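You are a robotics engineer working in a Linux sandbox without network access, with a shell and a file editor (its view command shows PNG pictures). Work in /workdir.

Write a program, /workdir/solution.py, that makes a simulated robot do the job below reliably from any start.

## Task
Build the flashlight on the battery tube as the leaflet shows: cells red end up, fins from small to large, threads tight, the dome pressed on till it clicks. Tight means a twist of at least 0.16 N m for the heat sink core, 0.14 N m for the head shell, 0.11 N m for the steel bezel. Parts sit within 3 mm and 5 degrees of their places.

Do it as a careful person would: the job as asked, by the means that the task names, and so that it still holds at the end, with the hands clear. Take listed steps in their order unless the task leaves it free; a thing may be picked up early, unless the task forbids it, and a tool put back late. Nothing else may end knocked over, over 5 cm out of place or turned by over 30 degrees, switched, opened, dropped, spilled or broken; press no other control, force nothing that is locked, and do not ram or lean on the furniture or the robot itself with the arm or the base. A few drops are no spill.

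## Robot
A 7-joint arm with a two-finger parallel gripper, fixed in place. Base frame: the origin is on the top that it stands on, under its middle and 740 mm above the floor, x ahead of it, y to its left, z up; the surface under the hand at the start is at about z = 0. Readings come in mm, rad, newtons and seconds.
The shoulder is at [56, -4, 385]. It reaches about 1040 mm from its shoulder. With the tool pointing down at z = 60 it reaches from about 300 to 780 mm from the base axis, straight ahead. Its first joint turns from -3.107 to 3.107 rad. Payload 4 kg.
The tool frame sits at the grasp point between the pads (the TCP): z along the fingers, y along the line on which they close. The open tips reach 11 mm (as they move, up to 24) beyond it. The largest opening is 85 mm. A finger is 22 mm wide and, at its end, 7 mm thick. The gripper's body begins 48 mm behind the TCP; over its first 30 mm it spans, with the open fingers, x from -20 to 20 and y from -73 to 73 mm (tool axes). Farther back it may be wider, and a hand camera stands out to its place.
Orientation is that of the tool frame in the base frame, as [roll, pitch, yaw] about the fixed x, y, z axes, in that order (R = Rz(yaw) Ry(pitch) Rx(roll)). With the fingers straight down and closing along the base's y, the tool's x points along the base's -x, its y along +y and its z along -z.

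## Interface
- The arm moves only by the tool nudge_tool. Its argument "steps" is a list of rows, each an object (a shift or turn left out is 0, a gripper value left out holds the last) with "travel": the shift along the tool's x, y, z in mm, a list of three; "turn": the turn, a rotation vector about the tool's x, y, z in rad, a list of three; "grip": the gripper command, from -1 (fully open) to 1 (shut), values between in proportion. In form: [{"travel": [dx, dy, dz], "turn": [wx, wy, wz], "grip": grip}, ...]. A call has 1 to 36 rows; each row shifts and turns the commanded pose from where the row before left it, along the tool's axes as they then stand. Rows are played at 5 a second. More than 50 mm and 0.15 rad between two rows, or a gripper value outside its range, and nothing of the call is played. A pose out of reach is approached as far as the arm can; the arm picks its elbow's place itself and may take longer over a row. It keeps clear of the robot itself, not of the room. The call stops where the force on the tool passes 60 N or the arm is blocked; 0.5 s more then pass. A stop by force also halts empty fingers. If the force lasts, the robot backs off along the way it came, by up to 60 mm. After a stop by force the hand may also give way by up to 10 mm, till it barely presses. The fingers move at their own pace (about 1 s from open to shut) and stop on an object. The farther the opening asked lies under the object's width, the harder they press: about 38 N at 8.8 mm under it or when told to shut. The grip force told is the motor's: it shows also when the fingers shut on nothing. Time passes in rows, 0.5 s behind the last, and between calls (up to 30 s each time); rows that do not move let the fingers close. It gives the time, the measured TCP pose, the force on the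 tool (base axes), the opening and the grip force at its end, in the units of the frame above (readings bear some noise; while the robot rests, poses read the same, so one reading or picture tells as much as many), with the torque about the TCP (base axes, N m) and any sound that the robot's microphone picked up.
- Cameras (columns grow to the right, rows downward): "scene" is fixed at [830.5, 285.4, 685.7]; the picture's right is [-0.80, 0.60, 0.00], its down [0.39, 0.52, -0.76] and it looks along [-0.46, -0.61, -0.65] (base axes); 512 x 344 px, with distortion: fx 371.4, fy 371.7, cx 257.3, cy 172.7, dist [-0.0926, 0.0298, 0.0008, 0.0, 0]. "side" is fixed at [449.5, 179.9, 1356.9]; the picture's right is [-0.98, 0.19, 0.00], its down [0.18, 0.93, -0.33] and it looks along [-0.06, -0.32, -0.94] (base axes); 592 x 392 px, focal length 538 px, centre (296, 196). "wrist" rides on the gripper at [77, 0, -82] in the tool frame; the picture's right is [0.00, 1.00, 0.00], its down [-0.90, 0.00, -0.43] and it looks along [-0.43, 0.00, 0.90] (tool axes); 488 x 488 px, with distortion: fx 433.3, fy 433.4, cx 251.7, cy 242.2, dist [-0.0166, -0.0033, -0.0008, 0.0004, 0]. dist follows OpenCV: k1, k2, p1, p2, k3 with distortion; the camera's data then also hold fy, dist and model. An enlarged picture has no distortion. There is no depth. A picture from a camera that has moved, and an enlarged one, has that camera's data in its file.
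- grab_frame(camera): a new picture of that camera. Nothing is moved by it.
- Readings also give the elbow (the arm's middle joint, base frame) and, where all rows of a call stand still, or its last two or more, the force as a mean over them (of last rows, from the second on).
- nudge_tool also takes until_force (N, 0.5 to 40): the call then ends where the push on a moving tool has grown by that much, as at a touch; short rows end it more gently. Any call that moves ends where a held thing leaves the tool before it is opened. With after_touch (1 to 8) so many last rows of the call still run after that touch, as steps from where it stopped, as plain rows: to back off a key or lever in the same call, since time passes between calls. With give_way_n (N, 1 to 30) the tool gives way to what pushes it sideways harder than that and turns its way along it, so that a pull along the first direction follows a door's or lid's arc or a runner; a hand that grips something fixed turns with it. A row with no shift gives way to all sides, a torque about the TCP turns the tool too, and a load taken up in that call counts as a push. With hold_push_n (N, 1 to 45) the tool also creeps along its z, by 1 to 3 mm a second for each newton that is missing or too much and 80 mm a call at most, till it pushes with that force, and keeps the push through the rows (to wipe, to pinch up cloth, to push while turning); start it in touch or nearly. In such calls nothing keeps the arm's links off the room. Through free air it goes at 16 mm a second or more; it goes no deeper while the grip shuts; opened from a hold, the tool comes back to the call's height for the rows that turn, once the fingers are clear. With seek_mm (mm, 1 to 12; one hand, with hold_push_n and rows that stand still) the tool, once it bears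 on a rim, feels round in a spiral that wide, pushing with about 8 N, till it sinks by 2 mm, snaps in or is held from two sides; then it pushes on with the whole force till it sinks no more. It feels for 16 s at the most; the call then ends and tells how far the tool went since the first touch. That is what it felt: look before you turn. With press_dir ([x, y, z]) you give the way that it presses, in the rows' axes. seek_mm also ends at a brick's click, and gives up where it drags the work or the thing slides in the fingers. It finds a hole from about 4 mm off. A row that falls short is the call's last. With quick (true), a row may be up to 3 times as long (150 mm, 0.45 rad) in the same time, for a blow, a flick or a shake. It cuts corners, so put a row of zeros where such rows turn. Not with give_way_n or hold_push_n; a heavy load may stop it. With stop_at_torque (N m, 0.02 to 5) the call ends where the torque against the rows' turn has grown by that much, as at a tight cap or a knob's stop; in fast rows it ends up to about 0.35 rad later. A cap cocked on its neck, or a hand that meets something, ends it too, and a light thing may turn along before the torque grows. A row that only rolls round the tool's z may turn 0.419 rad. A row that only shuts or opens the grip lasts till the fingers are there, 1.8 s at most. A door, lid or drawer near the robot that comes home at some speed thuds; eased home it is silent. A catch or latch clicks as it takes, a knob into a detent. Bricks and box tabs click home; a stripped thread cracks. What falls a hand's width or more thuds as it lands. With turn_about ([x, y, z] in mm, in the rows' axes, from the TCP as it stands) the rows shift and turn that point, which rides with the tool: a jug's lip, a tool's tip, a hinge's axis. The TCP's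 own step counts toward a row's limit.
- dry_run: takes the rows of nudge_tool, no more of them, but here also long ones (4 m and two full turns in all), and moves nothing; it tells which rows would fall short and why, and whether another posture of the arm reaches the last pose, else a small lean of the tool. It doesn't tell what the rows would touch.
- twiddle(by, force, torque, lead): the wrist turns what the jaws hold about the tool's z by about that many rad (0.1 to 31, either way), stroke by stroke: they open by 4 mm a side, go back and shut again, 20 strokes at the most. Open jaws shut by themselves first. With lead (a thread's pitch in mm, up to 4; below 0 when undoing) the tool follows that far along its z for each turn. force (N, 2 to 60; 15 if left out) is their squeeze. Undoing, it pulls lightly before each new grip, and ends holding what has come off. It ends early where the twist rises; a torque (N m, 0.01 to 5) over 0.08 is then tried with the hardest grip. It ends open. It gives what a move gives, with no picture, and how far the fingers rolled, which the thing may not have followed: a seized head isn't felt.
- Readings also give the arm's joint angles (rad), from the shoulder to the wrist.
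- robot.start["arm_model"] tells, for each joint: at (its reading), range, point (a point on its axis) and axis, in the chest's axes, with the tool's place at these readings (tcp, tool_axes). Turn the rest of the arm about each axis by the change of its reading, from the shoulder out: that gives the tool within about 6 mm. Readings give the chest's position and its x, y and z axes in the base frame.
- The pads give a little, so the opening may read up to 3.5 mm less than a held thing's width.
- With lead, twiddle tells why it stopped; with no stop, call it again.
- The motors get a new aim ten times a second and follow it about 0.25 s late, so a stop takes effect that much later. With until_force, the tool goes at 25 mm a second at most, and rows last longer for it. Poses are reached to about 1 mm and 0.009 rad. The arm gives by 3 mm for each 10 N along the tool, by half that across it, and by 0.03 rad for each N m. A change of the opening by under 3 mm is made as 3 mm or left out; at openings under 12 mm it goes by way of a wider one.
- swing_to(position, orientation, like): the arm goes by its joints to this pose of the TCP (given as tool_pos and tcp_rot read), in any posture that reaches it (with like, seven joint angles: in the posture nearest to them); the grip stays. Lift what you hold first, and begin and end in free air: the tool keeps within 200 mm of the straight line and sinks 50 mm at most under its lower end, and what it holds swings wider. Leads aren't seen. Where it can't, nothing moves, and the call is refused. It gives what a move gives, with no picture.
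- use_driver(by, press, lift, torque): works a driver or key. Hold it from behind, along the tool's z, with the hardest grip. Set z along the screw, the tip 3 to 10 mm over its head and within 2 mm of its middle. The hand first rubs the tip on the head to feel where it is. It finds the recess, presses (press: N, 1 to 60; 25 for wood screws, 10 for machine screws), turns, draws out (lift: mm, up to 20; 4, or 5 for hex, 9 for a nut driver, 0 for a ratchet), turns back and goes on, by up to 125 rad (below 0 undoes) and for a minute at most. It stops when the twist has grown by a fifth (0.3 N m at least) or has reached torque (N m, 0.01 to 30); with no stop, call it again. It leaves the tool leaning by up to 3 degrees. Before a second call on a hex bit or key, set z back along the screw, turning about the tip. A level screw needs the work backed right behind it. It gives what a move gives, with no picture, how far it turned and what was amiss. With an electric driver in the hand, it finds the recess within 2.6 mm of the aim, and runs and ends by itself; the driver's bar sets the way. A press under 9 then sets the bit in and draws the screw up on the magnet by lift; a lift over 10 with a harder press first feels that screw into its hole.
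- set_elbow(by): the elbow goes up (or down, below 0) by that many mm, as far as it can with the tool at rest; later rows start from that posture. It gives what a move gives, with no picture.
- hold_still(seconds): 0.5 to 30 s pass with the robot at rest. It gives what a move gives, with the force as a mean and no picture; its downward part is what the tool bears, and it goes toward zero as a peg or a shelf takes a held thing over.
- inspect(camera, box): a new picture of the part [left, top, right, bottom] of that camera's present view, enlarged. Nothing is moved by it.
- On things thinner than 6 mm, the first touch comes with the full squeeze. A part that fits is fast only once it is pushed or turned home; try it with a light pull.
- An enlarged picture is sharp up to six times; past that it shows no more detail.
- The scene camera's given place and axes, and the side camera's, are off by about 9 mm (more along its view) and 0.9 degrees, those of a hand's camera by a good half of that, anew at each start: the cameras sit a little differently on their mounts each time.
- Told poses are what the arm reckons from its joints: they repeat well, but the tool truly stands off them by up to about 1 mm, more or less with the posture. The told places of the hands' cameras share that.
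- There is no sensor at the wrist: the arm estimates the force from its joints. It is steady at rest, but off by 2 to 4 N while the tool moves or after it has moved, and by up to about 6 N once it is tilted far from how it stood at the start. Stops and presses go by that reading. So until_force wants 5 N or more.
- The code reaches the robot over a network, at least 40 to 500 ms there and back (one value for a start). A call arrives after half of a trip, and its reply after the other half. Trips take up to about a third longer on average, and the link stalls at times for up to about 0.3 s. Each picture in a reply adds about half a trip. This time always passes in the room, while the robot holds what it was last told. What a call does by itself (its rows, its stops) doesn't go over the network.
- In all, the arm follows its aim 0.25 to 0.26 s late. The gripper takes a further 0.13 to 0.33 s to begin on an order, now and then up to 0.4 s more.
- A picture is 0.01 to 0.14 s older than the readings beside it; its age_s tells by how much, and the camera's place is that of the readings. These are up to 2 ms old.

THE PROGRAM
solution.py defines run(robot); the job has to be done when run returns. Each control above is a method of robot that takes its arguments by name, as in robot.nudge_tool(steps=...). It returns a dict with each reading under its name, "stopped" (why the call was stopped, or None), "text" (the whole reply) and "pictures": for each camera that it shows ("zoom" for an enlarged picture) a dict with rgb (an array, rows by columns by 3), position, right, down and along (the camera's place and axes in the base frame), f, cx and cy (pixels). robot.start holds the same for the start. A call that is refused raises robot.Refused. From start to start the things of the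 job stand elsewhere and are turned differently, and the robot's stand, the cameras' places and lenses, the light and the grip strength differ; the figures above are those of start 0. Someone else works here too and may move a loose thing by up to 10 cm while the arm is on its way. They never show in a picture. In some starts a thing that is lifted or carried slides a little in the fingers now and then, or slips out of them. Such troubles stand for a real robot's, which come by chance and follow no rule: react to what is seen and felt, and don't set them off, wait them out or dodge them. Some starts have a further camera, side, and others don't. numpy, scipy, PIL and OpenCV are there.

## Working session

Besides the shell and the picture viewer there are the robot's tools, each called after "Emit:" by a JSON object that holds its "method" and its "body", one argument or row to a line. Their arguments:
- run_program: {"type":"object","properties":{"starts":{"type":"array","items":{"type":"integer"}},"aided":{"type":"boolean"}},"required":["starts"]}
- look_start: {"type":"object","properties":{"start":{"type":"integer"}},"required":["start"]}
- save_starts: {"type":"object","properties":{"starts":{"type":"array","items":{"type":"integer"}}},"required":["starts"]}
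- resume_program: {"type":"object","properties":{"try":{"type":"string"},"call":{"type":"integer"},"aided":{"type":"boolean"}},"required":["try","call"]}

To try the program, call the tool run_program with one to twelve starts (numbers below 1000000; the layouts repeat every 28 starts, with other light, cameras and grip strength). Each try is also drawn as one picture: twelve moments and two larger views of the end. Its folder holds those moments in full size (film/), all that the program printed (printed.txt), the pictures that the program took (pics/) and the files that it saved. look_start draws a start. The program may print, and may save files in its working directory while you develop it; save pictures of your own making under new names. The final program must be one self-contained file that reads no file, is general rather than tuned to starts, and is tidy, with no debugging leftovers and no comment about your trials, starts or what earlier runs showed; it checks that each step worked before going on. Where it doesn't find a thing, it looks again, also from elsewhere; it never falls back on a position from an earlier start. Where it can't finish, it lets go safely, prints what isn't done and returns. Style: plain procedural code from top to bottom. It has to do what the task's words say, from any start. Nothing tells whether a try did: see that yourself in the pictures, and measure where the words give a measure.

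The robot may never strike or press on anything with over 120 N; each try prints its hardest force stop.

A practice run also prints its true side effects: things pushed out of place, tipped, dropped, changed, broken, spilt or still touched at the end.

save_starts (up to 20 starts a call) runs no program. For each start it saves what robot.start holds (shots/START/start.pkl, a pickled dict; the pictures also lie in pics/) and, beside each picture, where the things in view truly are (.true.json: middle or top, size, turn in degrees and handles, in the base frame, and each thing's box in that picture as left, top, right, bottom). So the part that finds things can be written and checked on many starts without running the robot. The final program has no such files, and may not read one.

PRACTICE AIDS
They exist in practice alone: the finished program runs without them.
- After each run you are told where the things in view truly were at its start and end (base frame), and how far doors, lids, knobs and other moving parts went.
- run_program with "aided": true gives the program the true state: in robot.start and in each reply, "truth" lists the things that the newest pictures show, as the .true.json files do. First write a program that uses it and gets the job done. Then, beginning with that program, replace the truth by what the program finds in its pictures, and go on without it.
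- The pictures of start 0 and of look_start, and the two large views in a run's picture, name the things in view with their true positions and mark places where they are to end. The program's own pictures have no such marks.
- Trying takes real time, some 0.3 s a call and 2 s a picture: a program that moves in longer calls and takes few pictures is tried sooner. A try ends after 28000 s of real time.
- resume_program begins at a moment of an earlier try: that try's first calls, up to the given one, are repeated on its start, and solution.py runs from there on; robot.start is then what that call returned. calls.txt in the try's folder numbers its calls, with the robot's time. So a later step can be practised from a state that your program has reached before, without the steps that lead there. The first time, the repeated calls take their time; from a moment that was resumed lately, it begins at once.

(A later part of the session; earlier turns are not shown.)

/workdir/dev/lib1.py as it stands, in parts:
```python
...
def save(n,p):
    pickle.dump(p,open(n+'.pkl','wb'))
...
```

Emit:
{"method": "run_program", "body": {
  "starts": [100,101,102,103,104,105,106,107,108,109,110,111]
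}}

```text
start 100: the program ran to its end; ended at 1242 s after 560 calls; force stops 0; side effects: none; picture: runs/058_start100/film.png
truly, at the start (base frame, mm): yellow cell middle [436.0, -173.0, 33.0], turned -8.0 degrees; yellow cell middle [426.0, -360.0, 33.0], turned 101.0 degrees; yellow cell middle [344.0, -430.0, 38.0], turned -103.0 degrees; driver board middle [808.0, -156.0, 7.0], turned -119.0 degrees; dimmer ring middle [505.0, -227.0, 11.0], turned -102.0 degrees; spacer ring middle [699.0, -251.0, 17.0], turned -180.0 degrees; small copper fin middle [615.0, -333.0, 18.0], turned -180.0 degrees; spacer ring middle [699.0, -333.0, 17.0], turned -180.0 degrees; medium copper fin middle [615.0, -415.0, 18.0], turned -180.0 degrees; spacer ring middle [699.0, -415.0, 17.0], turned -180.0 degrees; large copper fin middle [615.0, -251.0, 18.0], turned -180.0 degrees; led pill middle [-33.0, -341.0, 11.0], turned -149.0 degrees; centring ring middle [209.0, -302.0, 17.0], turned 163.0 degrees; reflector middle [225.0, -216.0, 22.0], turned -161.0 degrees; glow gasket middle [129.0, -277.0, 15.0], turned 163.0 degrees; domed lens middle [153.0, -199.0, 19.0], turned 163.0 degrees
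truly, at the end (base frame, mm): yellow cell middle [389.0, -273.0, 49.0], turned -39.0 degrees; yellow cell middle [407.0, -283.0, 49.0], turned 120.0 degrees; yellow cell middle [406.0, -263.0, 49.0], turned -83.0 degrees; driver board middle [401.0, -273.0, 88.0], turned -150.0 degrees; dimmer ring middle [400.0, -273.0, 95.0], turned -107.0 degrees; spacer ring middle [401.0, -273.0, 115.0], turned 152.0 degrees; small copper fin middle [400.0, -272.0, 109.0], turned 179.0 degrees; spacer ring middle [400.0, -273.0, 128.0], turned 177.0 degrees; medium copper fin middle [400.0, -273.0, 122.0], turned -175.0 degrees; spacer ring middle [400.0, -272.0, 102.0], turned 179.0 degrees; large copper fin middle [400.0, -273.0, 135.0], turned 172.0 degrees; led pill middle [400.0, -273.0, 150.0], turned -35.0 degrees; centring ring middle [400.0, -273.0, 157.0], turned -154.0 degrees; reflector middle [400.0, -273.0, 170.0], turned -147.0 degrees; glow gasket middle [401.0, -273.0, 187.0], turned -22.0 degrees; domed lens middle [401.0, -273.0, 193.0], turned 180.0 degrees
Done: every part is seated, the threads are tight and the dome has clicked.

start 101: the program ran to its end; ended at 1570 s after 742 calls; force stops 0; side effects: none; picture: runs/058_start101/film.png
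truly, at the start (base frame, mm): yellow cell middle [608.0, -99.0, 33.0], turned 164.0 degrees; yellow cell middle [725.0, -89.0, 33.0], turned -7.0 degrees; yellow cell middle [529.0, -290.0, 33.0], turned -72.0 degrees; driver board middle [325.0, 91.0, 7.0], turned -122.0 degrees; dimmer ring middle [494.0, -173.0, 9.0], turned 166.0 degrees; spacer ring middle [355.0, 0.0, 17.0], turned -45.0 degrees; small copper fin middle [472.0, -1.0, 18.0], turned -45.0 degrees; spacer ring middle [413.0, 58.0, 17.0], turned -45.0 degrees; medium copper fin middle [530.0, 57.0, 18.0], turned -45.0 degrees; spacer ring middle [471.0, 116.0, 17.0], turned -45.0 degrees; large copper fin middle [414.0, -59.0, 18.0], turned -45.0 degrees; led pill middle [868.0, -502.0, 7.0], turned -10.0 degrees; centring ring middle [740.0, -254.0, 17.0], turned -44.0 degrees; reflector middle [442.0, -302.0, 16.0], turned -76.0 degrees; glow gasket middle [800.0, -313.0, 15.0], turned -44.0 degrees; domed lens middle [742.0, -371.0, 19.0], turned -44.0 degrees
truly, at the end (base frame, mm): yellow cell middle [571.0, -199.0, 49.0], turned 152.0 degrees; yellow cell middle [591.0, -204.0, 49.0], turned -14.0 degrees; yellow cell middle [584.0, -185.0, 49.0], turned -51.0 degrees; driver board middle [583.0, -196.0, 88.0], turned -167.0 degrees; dimmer ring middle [582.0, -195.0, 95.0], turned 168.0 degrees; spacer ring middle [582.0, -196.0, 102.0], turned -60.0 degrees; small copper fin middle [583.0, -196.0, 109.0], turned -60.0 degrees; spacer ring middle [583.0, -196.0, 115.0], turned -81.0 degrees; medium copper fin middle [582.0, -196.0, 122.0], turned -66.0 degrees; spacer ring middle [582.0, -196.0, 128.0], turned -73.0 degrees; large copper fin middle [583.0, -196.0, 135.0], turned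 -52.0 degrees; led pill middle [582.0, -196.0, 150.0], turned 138.0 degrees; centring ring middle [583.0, -196.0, 157.0], turned -41.0 degrees; reflector middle [582.0, -196.0, 170.0], turned -57.0 degrees; glow gasket middle [583.0, -196.0, 187.0], turned -169.0 degrees; domed lens middle [583.0, -196.0, 193.0], turned -37.0 degrees
Done: every part is seated, the threads are tight and the dome has clicked.

start 102: the program ran to its end; ended at 1264 s after 636 calls; force stops 0; side effects: none; picture: runs/058_start102/film.png
truly, at the start (base frame, mm): yellow cell middle [337.0, -455.0, 38.0], turned 163.0 degrees; yellow cell middle [219.0, -234.0, 33.0], turned 8.0 degrees; yellow cell middle [224.0, -322.0, 33.0], turned -142.0 degrees; driver board middle [438.0, -301.0, 13.0], turned 38.0 degrees; dimmer ring middle [644.0, -185.0, 5.0], turned -102.0 degrees; spacer ring middle [594.0, -274.0, 17.0], turned -179.0 degrees; small copper fin middle [512.0, -358.0, 18.0], turned -179.0 degrees; spacer ring middle [596.0, -356.0, 17.0], turned -179.0 degrees; medium copper fin middle [513.0, -440.0, 18.0], turned -179.0 degrees; spacer ring middle [597.0, -438.0, 17.0], turned -179.0 degrees; large copper fin middle [510.0, -276.0, 18.0], turned -179.0 degrees; led pill middle [178.0, -245.0, 11.0], turned 65.0 degrees; centring ring middle [111.0, -312.0, 17.0], turned 167.0 degrees; reflector middle [12.0, -485.0, 16.0], turned -13.0 degrees; glow gasket middle [29.0, -293.0, 15.0], turned 167.0 degrees; domed lens middle [48.0, -213.0, 19.0], turned 167.0 degrees
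truly, at the end (base frame, mm): yellow cell middle [306.0, -263.0, 49.0], turned 171.0 degrees; yellow cell middle [288.0, -274.0, 49.0], turned 11.0 degrees; yellow cell middle [307.0, -283.0, 49.0], turned -118.0 degrees; driver board middle [300.0, -274.0, 88.0], turned 28.0 degrees; dimmer ring middle [300.0, -273.0, 95.0], turned -133.0 degrees; spacer ring middle [300.0, -273.0, 102.0], turned 150.0 degrees; small copper fin middle [300.0, -273.0, 109.0], turned 169.0 degrees; spacer ring middle [300.0, -273.0, 128.0], turned 165.0 degrees; medium copper fin middle [300.0, -273.0, 122.0], turned 175.0 degrees; spacer ring middle [300.0, -272.0, 115.0], turned 178.0 degrees; large copper fin middle [301.0, -273.0, 135.0], turned 159.0 degrees; led pill middle [300.0, -273.0, 150.0], turned 54.0 degrees; centring ring middle [300.0, -273.0, 157.0], turned -155.0 degrees; reflector middle [300.0, -273.0, 170.0], turned 28.0 degrees; glow gasket middle [300.0, -273.0, 187.0], turned -72.0 degrees; domed lens middle [300.0, -273.0, 193.0], turned 177.0 degrees
Done: every part is seated, the threads are tight and the dome has clicked.

start 103: the program ran to its end; ended at 1345 s after 594 calls; force stops 0; side effects: none; picture: runs/058_start103/film.png
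truly, at the start (base frame, mm): yellow cell middle [384.0, 396.0, 38.0], turned -84.0 degrees; yellow cell middle [462.0, 334.0, 33.0], turned -172.0 degrees; yellow cell middle [469.0, 289.0, 33.0], turned 171.0 degrees; driver board middle [230.0, 431.0, 11.0], turned 65.0 degrees; dimmer ring middle [342.0, 757.0, 5.0], turned -150.0 degrees; spacer ring middle [251.0, 649.0, 17.0], turned -90.0 degrees; small copper fin middle [333.0, 565.0, 18.0], turned -90.0 degrees; spacer ring middle [333.0, 649.0, 17.0], turned -90.0 degrees; medium copper fin middle [415.0, 565.0, 18.0], turned -90.0 degrees; spacer ring middle [415.0, 649.0, 17.0], turned -90.0 degrees; large copper fin middle [251.0, 565.0, 18.0], turned -90.0 degrees; led pill middle [323.0, 283.0, 7.0], turned 96.0 degrees; centring ring middle [333.0, 219.0, 17.0], turned -90.0 degrees; reflector middle [223.0, -54.0, 16.0], turned -152.0 degrees; glow gasket middle [333.0, 135.0, 15.0], turned -90.0 degrees; domed lens middle [251.0, 135.0, 19.0], turned -90.0 degrees
truly, at the end (base frame, mm): yellow cell middle [284.0, 355.0, 49.0], turned -110.0 degrees; yellow cell middle [264.0, 355.0, 49.0], turned -135.0 degrees; yellow cell middle [273.0, 339.0, 49.0], turned -177.0 degrees; driver board middle [274.0, 350.0, 88.0], turned 43.0 degrees; dimmer ring middle [274.0, 350.0, 95.0], turned -144.0 degrees; spacer ring middle [273.0, 350.0, 115.0], turned -103.0 degrees; small copper fin middle [273.0, 350.0, 109.0], turned -92.0 degrees; spacer ring middle [273.0, 349.0, 102.0], turned -92.0 degrees; medium copper fin middle [273.0, 350.0, 122.0], turned -86.0 degrees; spacer ring middle [273.0, 350.0, 128.0], turned -89.0 degrees; large copper fin middle [273.0, 350.0, 135.0], turned -98.0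 degrees; led pill middle [273.0, 350.0, 150.0], turned 127.0 degrees; centring ring middle [273.0, 350.0, 157.0], turned -65.0 degrees; reflector middle [273.0, 350.0, 170.0], turned -65.0 degrees; glow gasket middle [274.0, 350.0, 187.0], turned 97.0 degrees; domed lens middle [273.0, 350.0, 193.0], turned -75.0 degrees
Done: every part is seated, the threads are tight and the dome has clicked.

start 104: the program ran to its end; ended at 1417 s after 641 calls; force stops 0; side effects: none; picture: runs/058_start104/film.png
truly, at the start (base frame, mm): yellow cell middle [357.0, -362.0, 33.0], turned 98.0 degrees; yellow cell middle [281.0, -346.0, 33.0], turned 8.0 degrees; yellow cell middle [231.0, -331.0, 9.0], turned 8.0 degrees; driver board middle [357.0, -63.0, 7.0], turned 28.0 degrees; dimmer ring middle [290.0, -166.0, 5.0], turned 14.0 degrees; spacer ring middle [599.0, -251.0, 17.0], turned -180.0 degrees; small copper fin middle [515.0, -333.0, 18.0], turned -180.0 degrees; spacer ring middle [599.0, -333.0, 17.0], turned -180.0 degrees; medium copper fin middle [515.0, -415.0, 18.0], turned -180.0 degrees; spacer ring middle [599.0, -415.0, 17.0], turned -180.0 degrees; large copper fin middle [515.0, -251.0, 18.0], turned -180.0 degrees; led pill middle [0.0, -452.0, 13.0], turned -151.0 degrees; centring ring middle [169.0, -333.0, 17.0], turned -180.0 degrees; reflector middle [77.0, -156.0, 16.0], turned 23.0 degrees; glow gasket middle [85.0, -333.0, 15.0], turned -180.0 degrees; domed lens middle [85.0, -251.0, 19.0], turned -180.0 degrees
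truly, at the end (base frame, mm): yellow cell middle [289.0, -273.0, 49.0], turned 102.0 degrees; yellow cell middle [306.0, -263.0, 49.0], turned 12.0 degrees; yellow cell middle [306.0, -283.0, 49.0], turned -16.0 degrees; driver board middle [300.0, -273.0, 88.0], turned -7.0 degrees; dimmer ring middle [301.0, -273.0, 95.0], turned -2.0 degrees; spacer ring middle [301.0, -273.0, 128.0], turned 155.0 degrees; small copper fin middle [301.0, -273.0, 109.0], turned 167.0 degrees; spacer ring middle [301.0, -273.0, 102.0], turned 163.0 degrees; medium copper fin middle [300.0, -273.0, 122.0], turned 173.0 degrees; spacer ring middle [301.0, -273.0, 115.0], turned 170.0 degrees; large copper fin middle [301.0, -273.0, 135.0], turned 159.0 degrees; led pill middle [301.0, -273.0, 150.0], turned -93.0 degrees; centring ring middle [300.0, -273.0, 157.0], turned -149.0 degrees; reflector middle [301.0, -273.0, 170.0], turned -23.0 degrees; glow gasket middle [301.0, -273.0, 187.0], turned -164.0 degrees; domed lens middle [300.0, -273.0, 193.0], turned 176.0 degrees
Done: every part is seated, the threads are tight and the dome has clicked.

start 105: the program ran to its end; ended at 1082 s after 542 calls; force stops 0; side effects: none; picture: runs/058_start105/film.png
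truly, at the start (base frame, mm): yellow cell middle [447.0, -402.0, 38.0], turned 175.0 degrees; yellow cell middle [399.0, -398.0, 38.0], turned -145.0 degrees; yellow cell middle [410.0, -457.0, 33.0], turned -77.0 degrees; driver board middle [469.0, -280.0, 11.0], turned 35.0 degrees; dimmer ring middle [824.0, -357.0, 5.0], turned 164.0 degrees; spacer ring middle [699.0, -251.0, 17.0], turned -180.0 degrees; small copper fin middle [615.0, -333.0, 18.0], turned -180.0 degrees; spacer ring middle [699.0, -333.0, 17.0], turned -180.0 degrees; medium copper fin middle [615.0, -415.0, 18.0], turned -180.0 degrees; spacer ring middle [699.0, -415.0, 17.0], turned -180.0 degrees; large copper fin middle [615.0, -251.0, 18.0], turned -180.0 degrees; led pill middle [538.0, -89.0, 7.0], turned 172.0 degrees; centring ring middle [269.0, -333.0, 17.0], turned -180.0 degrees; reflector middle [285.0, -235.0, 22.0], turned -79.0 degrees; glow gasket middle [185.0, -333.0, 15.0], turned -180.0 degrees; domed lens middle [185.0, -251.0, 19.0], turned -180.0 degrees
truly, at the end (base frame, mm): yellow cell middle [405.0, -263.0, 49.0], turned 147.0 degrees; yellow cell middle [388.0, -273.0, 49.0], turned -147.0 degrees; yellow cell middle [406.0, -283.0, 49.0], turned -62.0 degrees; driver board middle [400.0, -273.0, 88.0], turned 4.0 degrees; dimmer ring middle [401.0, -273.0, 95.0], turned 153.0 degrees; small copper fin middle [400.0, -273.0, 109.0], turned 177.0 degrees; spacer ring middle [400.0, -273.0, 115.0], turned 159.0 degrees; medium copper fin middle [400.0, -273.0, 122.0], turned -177.0 degrees; spacer ring middle [400.0, -273.0, 128.0], turned 164.0 degrees; large copper fin middle [400.0, -272.0, 135.0], turned -174.0 degrees; led pill middle [400.0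, -273.0, 150.0], turned 133.0 degrees; centring ring middle [400.0, -273.0, 157.0], turned -163.0 degrees; reflector middle [400.0, -273.0, 170.0], turned -136.0 degrees; glow gasket middle [399.0, -273.0, 187.0], turned 164.0 degrees; domed lens middle [399.0, -274.0, 193.0], turned 92.0 degrees; heat sink core middle [400.0, -273.0, 112.0], turned -171.0 degrees
Done: every part is seated, the threads are tight and the dome has clicked.

start 106: the program ran to its end; ended at 1216 s after 577 calls; force stops 0; side effects: none; picture: runs/058_start106/film.png
truly, at the start (base frame, mm): yellow cell middle [398.0, -348.0, 38.0], turned -180.0 degrees; yellow cell middle [308.0, -298.0, 33.0], turned 74.0 degrees; yellow cell middle [38.0, -460.0, 33.0], turned 140.0 degrees; driver board middle [419.0, -211.0, 14.0], turned -167.0 degrees; dimmer ring middle [632.0, -42.0, 5.0], turned -159.0 degrees; spacer ring middle [649.0, -201.0, 17.0], turned -180.0 degrees; small copper fin middle [565.0, -283.0, 18.0], turned -180.0 degrees; spacer ring middle [649.0, -283.0, 17.0], turned -180.0 degrees; medium copper fin middle [565.0, -365.0, 18.0], turned -180.0 degrees; spacer ring middle [649.0, -365.0, 17.0], turned -180.0 degrees; large copper fin middle [565.0, -201.0, 18.0], turned -180.0 degrees; led pill middle [313.0, -121.0, 7.0], turned 173.0 degrees; reflector middle [-78.0, -263.0, 16.0], turned -103.0 degrees; glow gasket middle [135.0, -283.0, 15.0], turned -180.0 degrees; domed lens middle [135.0, -201.0, 19.0], turned -180.0 degrees; heat sink core middle [469.0, -302.0, 29.0], turned -172.0 degrees
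truly, at the end (base frame, mm): yellow cell middle [357.0, -213.0, 49.0], turned -174.0 degrees; yellow cell middle [356.0, -233.0, 49.0], turned 96.0 degrees; yellow cell middle [338.0, -223.0, 49.0], turned -165.0 degrees; driver board middle [350.0, -223.0, 88.0], turned 175.0 degrees; dimmer ring middle [351.0, -223.0, 95.0], turned 173.0 degrees; spacer ring middle [351.0, -223.0, 128.0], turned 163.0 degrees; small copper fin middle [350.0, -223.0, 109.0], turned 174.0 degrees; spacer ring middle [350.0, -223.0, 115.0], turned 169.0 degrees; medium copper fin middle [351.0, -223.0, 122.0], turned -179.0 degrees; spacer ring middle [350.0, -223.0, 102.0], turned 177.0 degrees; large copper fin middle [350.0, -223.0, 135.0], turned 163.0 degrees; led pill middle [351.0, -223.0, 150.0], turned 147.0 degrees; reflector middle [350.0, -223.0, 170.0], turned -27.0 degrees; glow gasket middle [350.0, -223.0, 187.0], turned -56.0 degrees; domed lens middle [350.0, -223.0, 193.0], turned -147.0 degrees; heat sink core middle [350.0, -223.0, 112.0], turned 174.0 degrees
Done: every part is seated, the threads are tight and the dome has clicked.

start 107: the program ran to its end; ended at 1336 s after 597 calls; force stops 0; side effects: none; picture: runs/058_start107/film.png
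truly, at the start (base frame, mm): yellow cell middle [776.0, 401.0, 33.0], turned -70.0 degrees; yellow cell middle [511.0, 57.0, 38.0], turned -90.0 degrees; yellow cell middle [225.0, 205.0, 33.0], turned -50.0 degrees; driver board middle [619.0, 466.0, 7.0], turned 55.0 degrees; dimmer ring middle [438.0, 373.0, 5.0], turned -4.0 degrees; spacer ring middle [636.0, 352.0, 17.0], turned -135.0 degrees; small copper fin middle [635.0, 235.0, 18.0], turned -135.0 degrees; spacer ring middle [694.0, 294.0, 17.0], turned -135.0 degrees; medium copper fin middle [693.0, 177.0, 18.0], turned -135.0 degrees; spacer ring middle [752.0, 236.0, 17.0], turned -135.0 degrees; large copper fin middle [577.0, 293.0, 18.0], turned -135.0 degrees; led pill middle [432.0, -216.0, 7.0], turned 100.0 degrees; centring ring middle [390.0, -10.0, 17.0], turned -135.0 degrees; reflector middle [421.0, -81.0, 22.0], turned 108.0 degrees; glow gasket middle [331.0, -69.0, 15.0], turned -135.0 degrees; domed lens middle [273.0, -11.0, 19.0], turned -135.0 degrees
truly, at the end (base frame, mm): yellow cell middle [433.0, 117.0, 49.0], turned -81.0 degrees; yellow cell middle [452.0, 122.0, 49.0], turned -62.0 degrees; yellow cell middle [438.0, 137.0, 49.0], turned -92.0 degrees; driver board middle [441.0, 125.0, 88.0], turned 32.0 degrees; dimmer ring middle [441.0, 126.0, 95.0], turned -27.0 degrees; spacer ring middle [441.0, 126.0, 115.0], turned -154.0 degrees; small copper fin middle [441.0, 125.0, 109.0], turned -141.0 degrees; spacer ring middle [441.0, 125.0, 102.0], turned -134.0 degrees; medium copper fin middle [441.0, 125.0, 122.0], turned -139.0 degrees; spacer ring middle [441.0, 125.0, 128.0], turned -142.0 degrees; large copper fin middle [441.0, 125.0, 135.0], turned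 -152.0 degrees; led pill middle [441.0, 125.0, 150.0], turned 151.0 degrees; centring ring middle [441.0, 125.0, 157.0], turned -123.0 degrees; reflector middle [441.0, 125.0, 170.0], turned 135.0 degrees; glow gasket middle [441.0, 125.0, 187.0], turned 79.0 degrees; domed lens middle [441.0, 125.0, 193.0], turned -108.0 degrees
Done: every part is seated, the threads are tight and the dome has clicked.

start 108: the program ran to its end; ended at 1166 s after 537 calls; force stops 0; side effects: none; picture: runs/058_start108/film.png
truly, at the start (base frame, mm): yellow cell middle [408.0, -336.0, 33.0], turned 118.0 degrees; yellow cell middle [327.0, -346.0, 33.0], turned -129.0 degrees; yellow cell middle [284.0, -316.0, 33.0], turned -167.0 degrees; driver board middle [642.0, -154.0, 7.0], turned -173.0 degrees; dimmer ring middle [744.0, -406.0, 5.0], turned -71.0 degrees; spacer ring middle [653.0, -248.0, 17.0], turned 180.0 degrees; small copper fin middle [569.0, -329.0, 18.0], turned 180.0 degrees; spacer ring middle [653.0, -330.0, 17.0], turned 180.0 degrees; medium copper fin middle [568.0, -411.0, 18.0], turned 180.0 degrees; spacer ring middle [652.0, -412.0, 17.0], turned 180.0 degrees; large copper fin middle [569.0, -247.0, 18.0], turned 180.0 degrees; led pill middle [428.0, -166.0, 7.0], turned 29.0 degrees; reflector middle [298.0, -139.0, 16.0], turned -7.0 degrees; glow gasket middle [94.0, -287.0, 15.0], turned -162.0 degrees; domed lens middle [68.0, -209.0, 19.0], turned -162.0 degrees; heat sink core middle [484.0, -411.0, 42.0], turned 180.0 degrees
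truly, at the end (base frame, mm): yellow cell middle [357.0, -283.0, 49.0], turned 112.0 degrees; yellow cell middle [356.0, -263.0, 49.0], turned -108.0 degrees; yellow cell middle [339.0, -273.0, 49.0], turned -169.0 degrees; driver board middle [351.0, -274.0, 88.0], turned 157.0 degrees; dimmer ring middle [351.0, -273.0, 95.0], turned -89.0 degrees; spacer ring middle [350.0, -273.0, 102.0], turned 155.0 degrees; small copper fin middle [350.0, -273.0, 109.0], turned 165.0 degrees; spacer ring middle [350.0, -273.0, 115.0], turned 161.0 degrees; medium copper fin middle [350.0, -273.0, 122.0], turned -174.0 degrees; spacer ring middle [350.0, -273.0, 128.0], turned 173.0 degrees; large copper fin middle [350.0, -273.0, 135.0], turned 159.0 degrees; led pill middle [350.0, -273.0, 150.0], turned 4.0 degrees; reflector middle [350.0, -273.0, 170.0], turned -27.0 degrees; glow gasket middle [350.0, -273.0, 187.0], turned -138.0 degrees; domed lens middle [350.0, -274.0, 193.0], turned -122.0 degrees; heat sink core middle [350.0, -273.0, 112.0], turned 176.0 degrees
Done: every part is seated, the threads are tight and the dome has clicked.

start 109: the program ran to its end; ended at 1300 s after 597 calls; force stops 0; side effects: none; picture: runs/058_start109/film.png
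truly, at the start (base frame, mm): yellow cell middle [461.0, -263.0, 33.0], turned -175.0 degrees; yellow cell middle [411.0, -239.0, 33.0], turned 70.0 degrees; yellow cell middle [291.0, -33.0, 33.0], turned 122.0 degrees; driver board middle [786.0, -199.0, 7.0], turned 12.0 degrees; dimmer ring middle [531.0, -233.0, 11.0], turned 180.0 degrees; spacer ring middle [699.0, -151.0, 17.0], turned 180.0 degrees; small copper fin middle [615.0, -233.0, 18.0], turned -180.0 degrees; spacer ring middle [699.0, -233.0, 17.0], turned 180.0 degrees; medium copper fin middle [615.0, -315.0, 18.0], turned -180.0 degrees; spacer ring middle [699.0, -315.0, 17.0], turned 180.0 degrees; large copper fin middle [615.0, -151.0, 18.0], turned -180.0 degrees; led pill middle [351.0, -237.0, 7.0], turned -11.0 degrees; centring ring middle [269.0, -233.0, 17.0], turned -180.0 degrees; reflector middle [-2.0, -189.0, 16.0], turned -25.0 degrees; glow gasket middle [185.0, -233.0, 15.0], turned -180.0 degrees; domed lens middle [185.0, -151.0, 19.0], turned -180.0 degrees
truly, at the end (base frame, mm): yellow cell middle [406.0, -183.0, 49.0], turned -176.0 degrees; yellow cell middle [405.0, -163.0, 49.0], turned 64.0 degrees; yellow cell middle [389.0, -174.0, 49.0], turned 99.0 degrees; driver board middle [400.0, -173.0, 88.0], turned -2.0 degrees; dimmer ring middle [400.0, -173.0, 95.0], turned 174.0 degrees; spacer ring middle [400.0, -173.0, 115.0], turned 166.0 degrees; small copper fin middle [400.0, -173.0, 109.0], turned 171.0 degrees; spacer ring middle [400.0, -173.0, 128.0], turned 166.0 degrees; medium copper fin middle [400.0, -173.0, 122.0], turned -152.0 degrees; spacer ring middle [400.0, -173.0, 102.0], turned 174.0 degrees; large copper fin middle [400.0, -173.0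, 135.0], turned 166.0 degrees; led pill middle [400.0, -173.0, 150.0], turned 8.0 degrees; reflector middle [400.0, -173.0, 170.0], turned 48.0 degrees; glow gasket middle [401.0, -173.0, 187.0], turned -130.0 degrees; domed lens middle [400.0, -173.0, 193.0], turned -155.0 degrees; heat sink core middle [400.0, -173.0, 112.0], turned -61.0 degrees
Done: every part is seated, the threads are tight and the dome has clicked.

start 110: the program ran to its end; ended at 1219 s after 586 calls; force stops 0; side effects: none; picture: runs/058_start110/film.png
truly, at the start (base frame, mm): yellow cell middle [455.0, -404.0, 33.0], turned -100.0 degrees; yellow cell middle [372.0, -402.0, 33.0], turned 55.0 degrees; yellow cell middle [352.0, -348.0, 38.0], turned -100.0 degrees; driver board middle [704.0, -112.0, 7.0], turned 100.0 degrees; dimmer ring middle [809.0, -362.0, 5.0], turned -44.0 degrees; spacer ring middle [699.0, -201.0, 17.0], turned -180.0 degrees; small copper fin middle [615.0, -283.0, 18.0], turned -180.0 degrees; spacer ring middle [699.0, -283.0, 17.0], turned -180.0 degrees; medium copper fin middle [615.0, -365.0, 18.0], turned -180.0 degrees; spacer ring middle [699.0, -365.0, 17.0], turned -180.0 degrees; large copper fin middle [615.0, -201.0, 18.0], turned -180.0 degrees; led pill middle [-21.0, -352.0, 7.0], turned 79.0 degrees; centring ring middle [263.0, -272.0, 17.0], turned 178.0 degrees; reflector middle [49.0, -411.0, 16.0], turned -141.0 degrees; glow gasket middle [179.0, -270.0, 15.0], turned 178.0 degrees; domed lens middle [182.0, -188.0, 19.0], turned 178.0 degrees
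truly, at the end (base frame, mm): yellow cell middle [406.0, -213.0, 49.0], turned -84.0 degrees; yellow cell middle [389.0, -223.0, 49.0], turned 73.0 degrees; yellow cell middle [406.0, -233.0, 49.0], turned -81.0 degrees; driver board middle [401.0, -223.0, 88.0], turned 81.0 degrees; dimmer ring middle [400.0, -223.0, 95.0], turned -46.0 degrees; spacer ring middle [400.0, -223.0, 128.0], turned 164.0 degrees; small copper fin middle [401.0, -223.0, 109.0], turned 173.0 degrees; spacer ring middle [400.0, -223.0, 115.0], turned 170.0 degrees; medium copper fin middle [400.0, -223.0, 122.0], turned 180.0 degrees; spacer ring middle [400.0, -223.0, 102.0], turned 172.0 degrees; large copper fin middle [400.0, -223.0, 135.0], turned 167.0 degrees; led pill middle [400.0, -223.0, 150.0], turned 159.0 degrees; centring ring middle [400.0, -223.0, 157.0], turned -164.0 degrees; reflector middle [400.0, -223.0, 170.0], turned -72.0 degrees; glow gasket middle [400.0, -223.0, 187.0], turned -32.0 degrees; domed lens middle [399.0, -223.0, 193.0], turned -177.0 degrees
Done: every part is seated, the threads are tight and the dome has clicked.

start 111: the program ran to its end; ended at 1363 s after 634 calls; force stops 0; side effects: none; picture: runs/058_start111/film.png
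truly, at the start (base frame, mm): yellow cell middle [447.0, -451.0, 38.0], turned 175.0 degrees; yellow cell middle [399.0, -447.0, 38.0], turned -145.0 degrees; yellow cell middle [351.0, -443.0, 38.0], turned -105.0 degrees; driver board middle [816.0, -293.0, 7.0], turned -21.0 degrees; dimmer ring middle [687.0, -84.0, 5.0], turned -9.0 degrees; spacer ring middle [699.0, -251.0, 17.0], turned -180.0 degrees; small copper fin middle [615.0, -333.0, 18.0], turned -180.0 degrees; spacer ring middle [699.0, -333.0, 17.0], turned -180.0 degrees; medium copper fin middle [615.0, -415.0, 18.0], turned -180.0 degrees; spacer ring middle [699.0, -415.0, 17.0], turned -180.0 degrees; large copper fin middle [615.0, -251.0, 18.0], turned -180.0 degrees; led pill middle [423.0, -133.0, 7.0], turned -155.0 degrees; reflector middle [93.0, -492.0, 16.0], turned -65.0 degrees; glow gasket middle [185.0, -333.0, 15.0], turned -180.0 degrees; domed lens middle [185.0, -251.0, 19.0], turned -180.0 degrees; heat sink core middle [721.0, -528.0, 23.0], turned -127.0 degrees
truly, at the end (base frame, mm): yellow cell middle [406.0, -262.0, 49.0], turned 168.0 degrees; yellow cell middle [389.0, -273.0, 49.0], turned -95.0 degrees; driver board middle [400.0, -273.0, 88.0], turned -51.0 degrees; dimmer ring middle [401.0, -273.0, 95.0], turned -49.0 degrees; spacer ring middle [400.0, -273.0, 115.0], turned 150.0 degrees; small copper fin middle [400.0, -273.0, 109.0], turned 161.0 degrees; spacer ring middle [400.0, -273.0, 102.0], turned 161.0 degrees; medium copper fin middle [400.0, -273.0, 122.0], turned -178.0 degrees; spacer ring middle [400.0, -273.0, 128.0], turned 164.0 degrees; large copper fin middle [400.0, -273.0, 135.0], turned 155.0 degrees; led pill middle [400.0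, -273.0, 150.0], turned 179.0 degrees; reflector middle [400.0, -273.0, 170.0], turned -16.0 degrees; glow gasket middle [400.0, -273.0, 187.0], turned -84.0 degrees; domed lens middle [400.0, -273.0, 193.0], turned -157.0 degrees; heat sink core middle [400.0, -273.0, 112.0], turned -3.0 degrees; head shell middle [400.0, -273.0, 159.0], turned -23.0 degrees
Done: every part is seated, the threads are tight and the dome has clicked.
```

```bash
cd /workdir; ls runs/058_start101 runs/058_start101/film; ls runs/058_start101/pics | tail -5; head -c 1200 runs/058_start101/calls.txt; echo; grep -n twiddle runs/058_start101/calls.txt | cut -c1-400; tail -12 runs/058_start101/calls.txt | cut -c1-300
```

```text
runs/058_start101:
calls.txt
film
film.png
pics
printed.txt
solution.py

runs/058_start101/film:
00_0s.png
01_38s.png
02_74s.png
03_134s.png
04_189s.png
05_270s.png
06_522s.png
07_715s.png
08_960s.png
09_1124s.png
10_1315s.png
11_1570s.png
772_zoom.png
781_zoom.json
781_zoom.png
789_zoom.json
789_zoom.png
1 1.0 s nudge_tool
2 3.8 s nudge_tool
3 6.7 s nudge_tool
4 7.7 s swing_to
5 8.0 s inspect
6 10.5 s nudge_tool
7 10.7 s inspect
8 13.0 s nudge_tool
9 15.1 s nudge_tool
10 16.8 s swing_to
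11 17.1 s inspect
12 19.4 s nudge_tool
13 21.3 s nudge_tool
14 23.2 s swing_to
15 23.4 s inspect
16 25.7 s nudge_tool
17 27.6 s nudge_tool
18 29.5 s swing_to
19 29.8 s inspect
20 31.6 s nudge_tool
21 32.7 s nudge_tool
22 33.0 s inspect
23 34.1 s nudge_tool
24 36.2 s nudge_tool
25 38.2 s nudge_tool
26 40.2 s swing_to
27 41.1 s nudge_tool
28 41.4 s inspect
29 42.5 s nudge_tool
30 44.6 s nudge_tool
31 46.6 s nudge_tool
32 48.6 s swing_to
33 49.5 s nudge_tool
34 49.8 s inspect
35 50.8 s nudge_tool
36 53.0 s nudge_tool
37 54.9 s nudge_tool
38 57.0 s swing_to
39 57.9 s nudge_tool
40 58.1 s inspect
41 59.4 s nudge_tool
42 62.0 s nudge_tool
43 63.6 s swing_to
44 63.9 s inspect
45 65.9 s nudge_tool
46 66.2 s inspect
47 68.8 s nudge_tool
48 70.7 s nudge_tool
49 72.4 s swing_to
50 72.6 s inspect
51 74.2 s nudge_tool
52 74.5 s inspect
53 76.3 s nudge_tool
54 76.6 s inspect
55 78.6 s nudge_tool
56 78.9 s inspect
57 80.8 s nudge_tool
58 81.0 s inspect
59 83.1 s nudge_tool
60 84.7 s swing_to
61 85.0 s inspect
62 8
170:170 351.1 s twiddle
171:171 379.7 s twiddle
444:444 911.3 s twiddle
445:445 939.6 s twiddle
674:674 1416.9 s twiddle
675:675 1444.9 s twiddle
731 1549.3 s nudge_tool
732 1549.5 s inspect
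733 1551.6 s nudge_tool
734 1552.8 s nudge_tool
735 1556.8 s nudge_tool
736 1559.1 s nudge_tool
737 1561.5 s nudge_tool
738 1563.8 s nudge_tool
739 1565.6 s nudge_tool
740 1566.7 s nudge_tool
741 1568.7 s nudge_tool
742 1569.8 s nudge_tool
```

View /workdir/runs/058_start101/film.png

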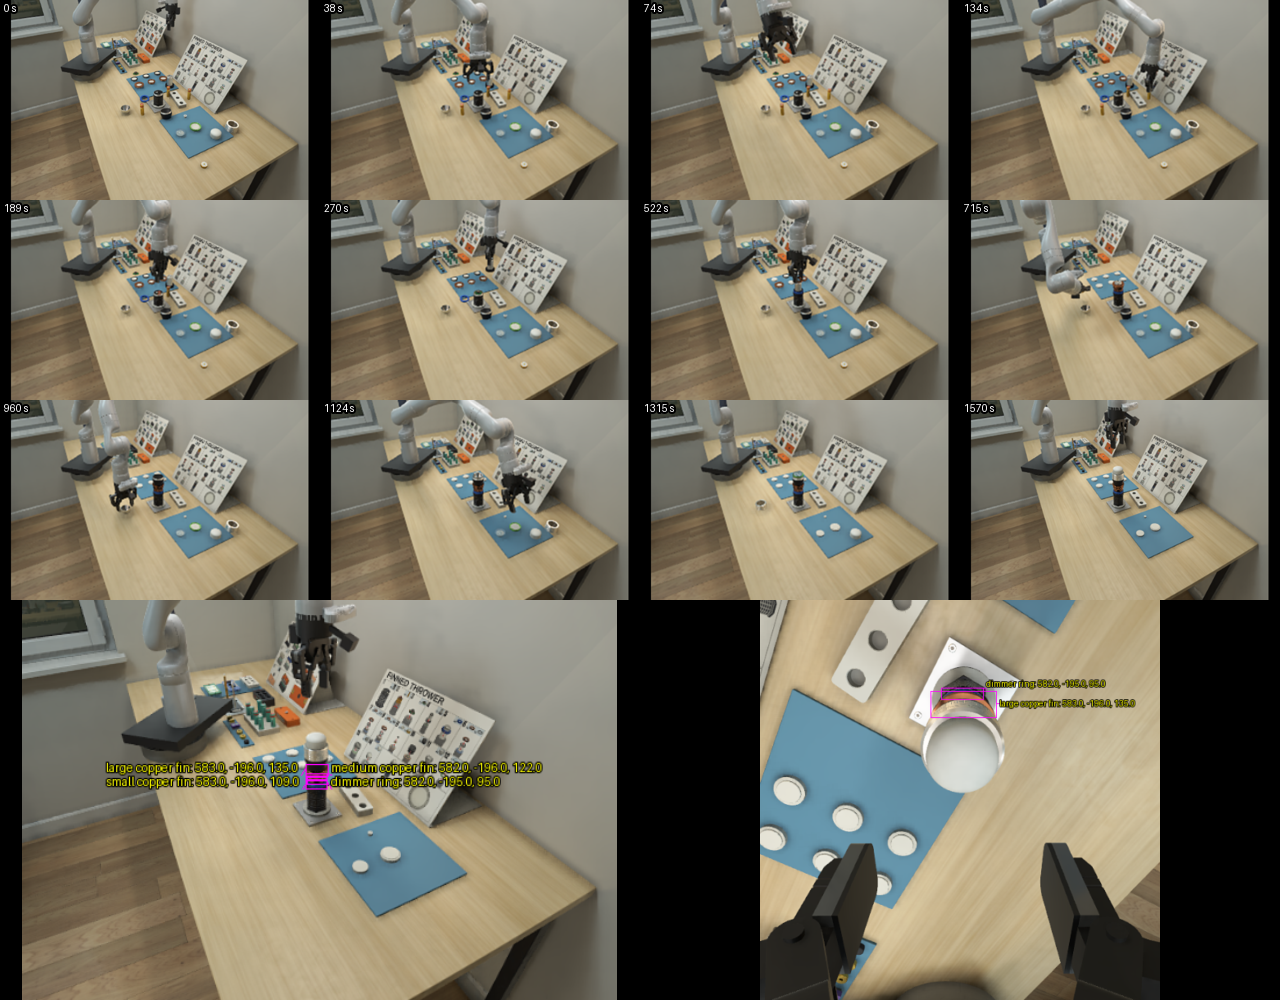

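```bash
cd /workdir; cat > dev/m58.py <<'E'
from PIL import Image, ImageDraw
import glob
ims=[]
for s in range(100,112):
    im=Image.open(f'runs/058_start{s}/film.png').convert('RGB').crop((0,600,1280,1000))
    a=im.crop((22,0,617,400)).resize((357,240)); b=im.crop((760,0,1160,400)).resize((240,240))
    t=Image.new('RGB',(600,240)); t.paste(a,(0,0)); t.paste(b,(358,0)); ImageDraw.Draw(t).text((3,3),str(s),fill='red')
    ims.append(t)
M=Image.new('RGB',(1800,960))
for i,t in enumerate(ims): M.paste(t,((i%3)*600,(i//3)*240))
M.save('dev/m58.png')
E
dev/py dev/m58.py; for r in runs/057_start8[45] ; do grep -h "twiddle" $r/trace.txt | cut -c1-420; done; for s in $(seq 100 111); do echo $s $(grep -c twiddle runs/058_start$s/calls.txt) $(wc -l < runs/058_start$s/calls.txt); done; cmp solution.py runs/058_start100/solution.py && echo same
```

```text
[202 414s] twiddle None 16.406 6 [ 350.7 -273.9 140.9]
[203 443s] ! twiddle the twist at the wrist rose to the torque asked for [] [1.5, -0.2, -0.8]
[203 443s] twiddle the twist at the wrist rose to the torque asked for 2.601 3 [ 351.9 -273.3 141.2]
[415 884s] twiddle None 16.406 6 [ 350.8 -273.4 176.5]
[416 912s] ! twiddle the twist at the wrist rose to the torque asked for [] [1.0, 0.1, 0.0]
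[416 912s] twiddle the twist at the wrist rose to the torque asked for 2.618 3 [ 352.8 -273.2 176.8]
[540 1182s] twiddle None 16.406 6 [ 349.7 -272.8 198.8]
[541 1209s] ! twiddle the twist at the wrist rose to the torque asked for [] [1.8, 1.0, 0.6]
[541 1209s] twiddle the twist at the wrist rose to the torque asked for 2.513 3 [ 349.2 -273. 198.9]
[385 752s] twiddle None 16.406 6 [ 400.1 -173.4 140.2]
[386 780s] ! twiddle the twist at the wrist rose to the torque asked for [] [-0.7, 0.9, 1.7]
[386 780s] twiddle the twist at the wrist rose to the torque asked for 2.094 3 [ 399.6 -172.7 139.8]
[593 1202s] twiddle None 16.406 6 [ 399.9 -172.7 175.9]
[594 1229s] ! twiddle the twist at the wrist rose to the torque asked for [] [-0.6, 1.2, 0.8]
[594 1229s] twiddle the twist at the wrist rose to the torque asked for 2.496 3 [ 401.2 -172.6 175.4]
[732 1540s] twiddle None 16.406 6 [ 399.8 -172.8 198.3]
[733 1568s] ! twiddle the twist at the wrist rose to the torque asked for [] [0.8, 1.8, 0.9]
[733 1568s] twiddle the twist at the wrist rose to the torque asked for 2.601 3 [ 399.6 -173.2 198.5]
100 6 558
101 6 742
102 6 636
103 6 591
104 6 641
105 6 540
106 6 577
107 6 596
108 6 537
109 6 594
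110 6 586
111 6 633
same
```

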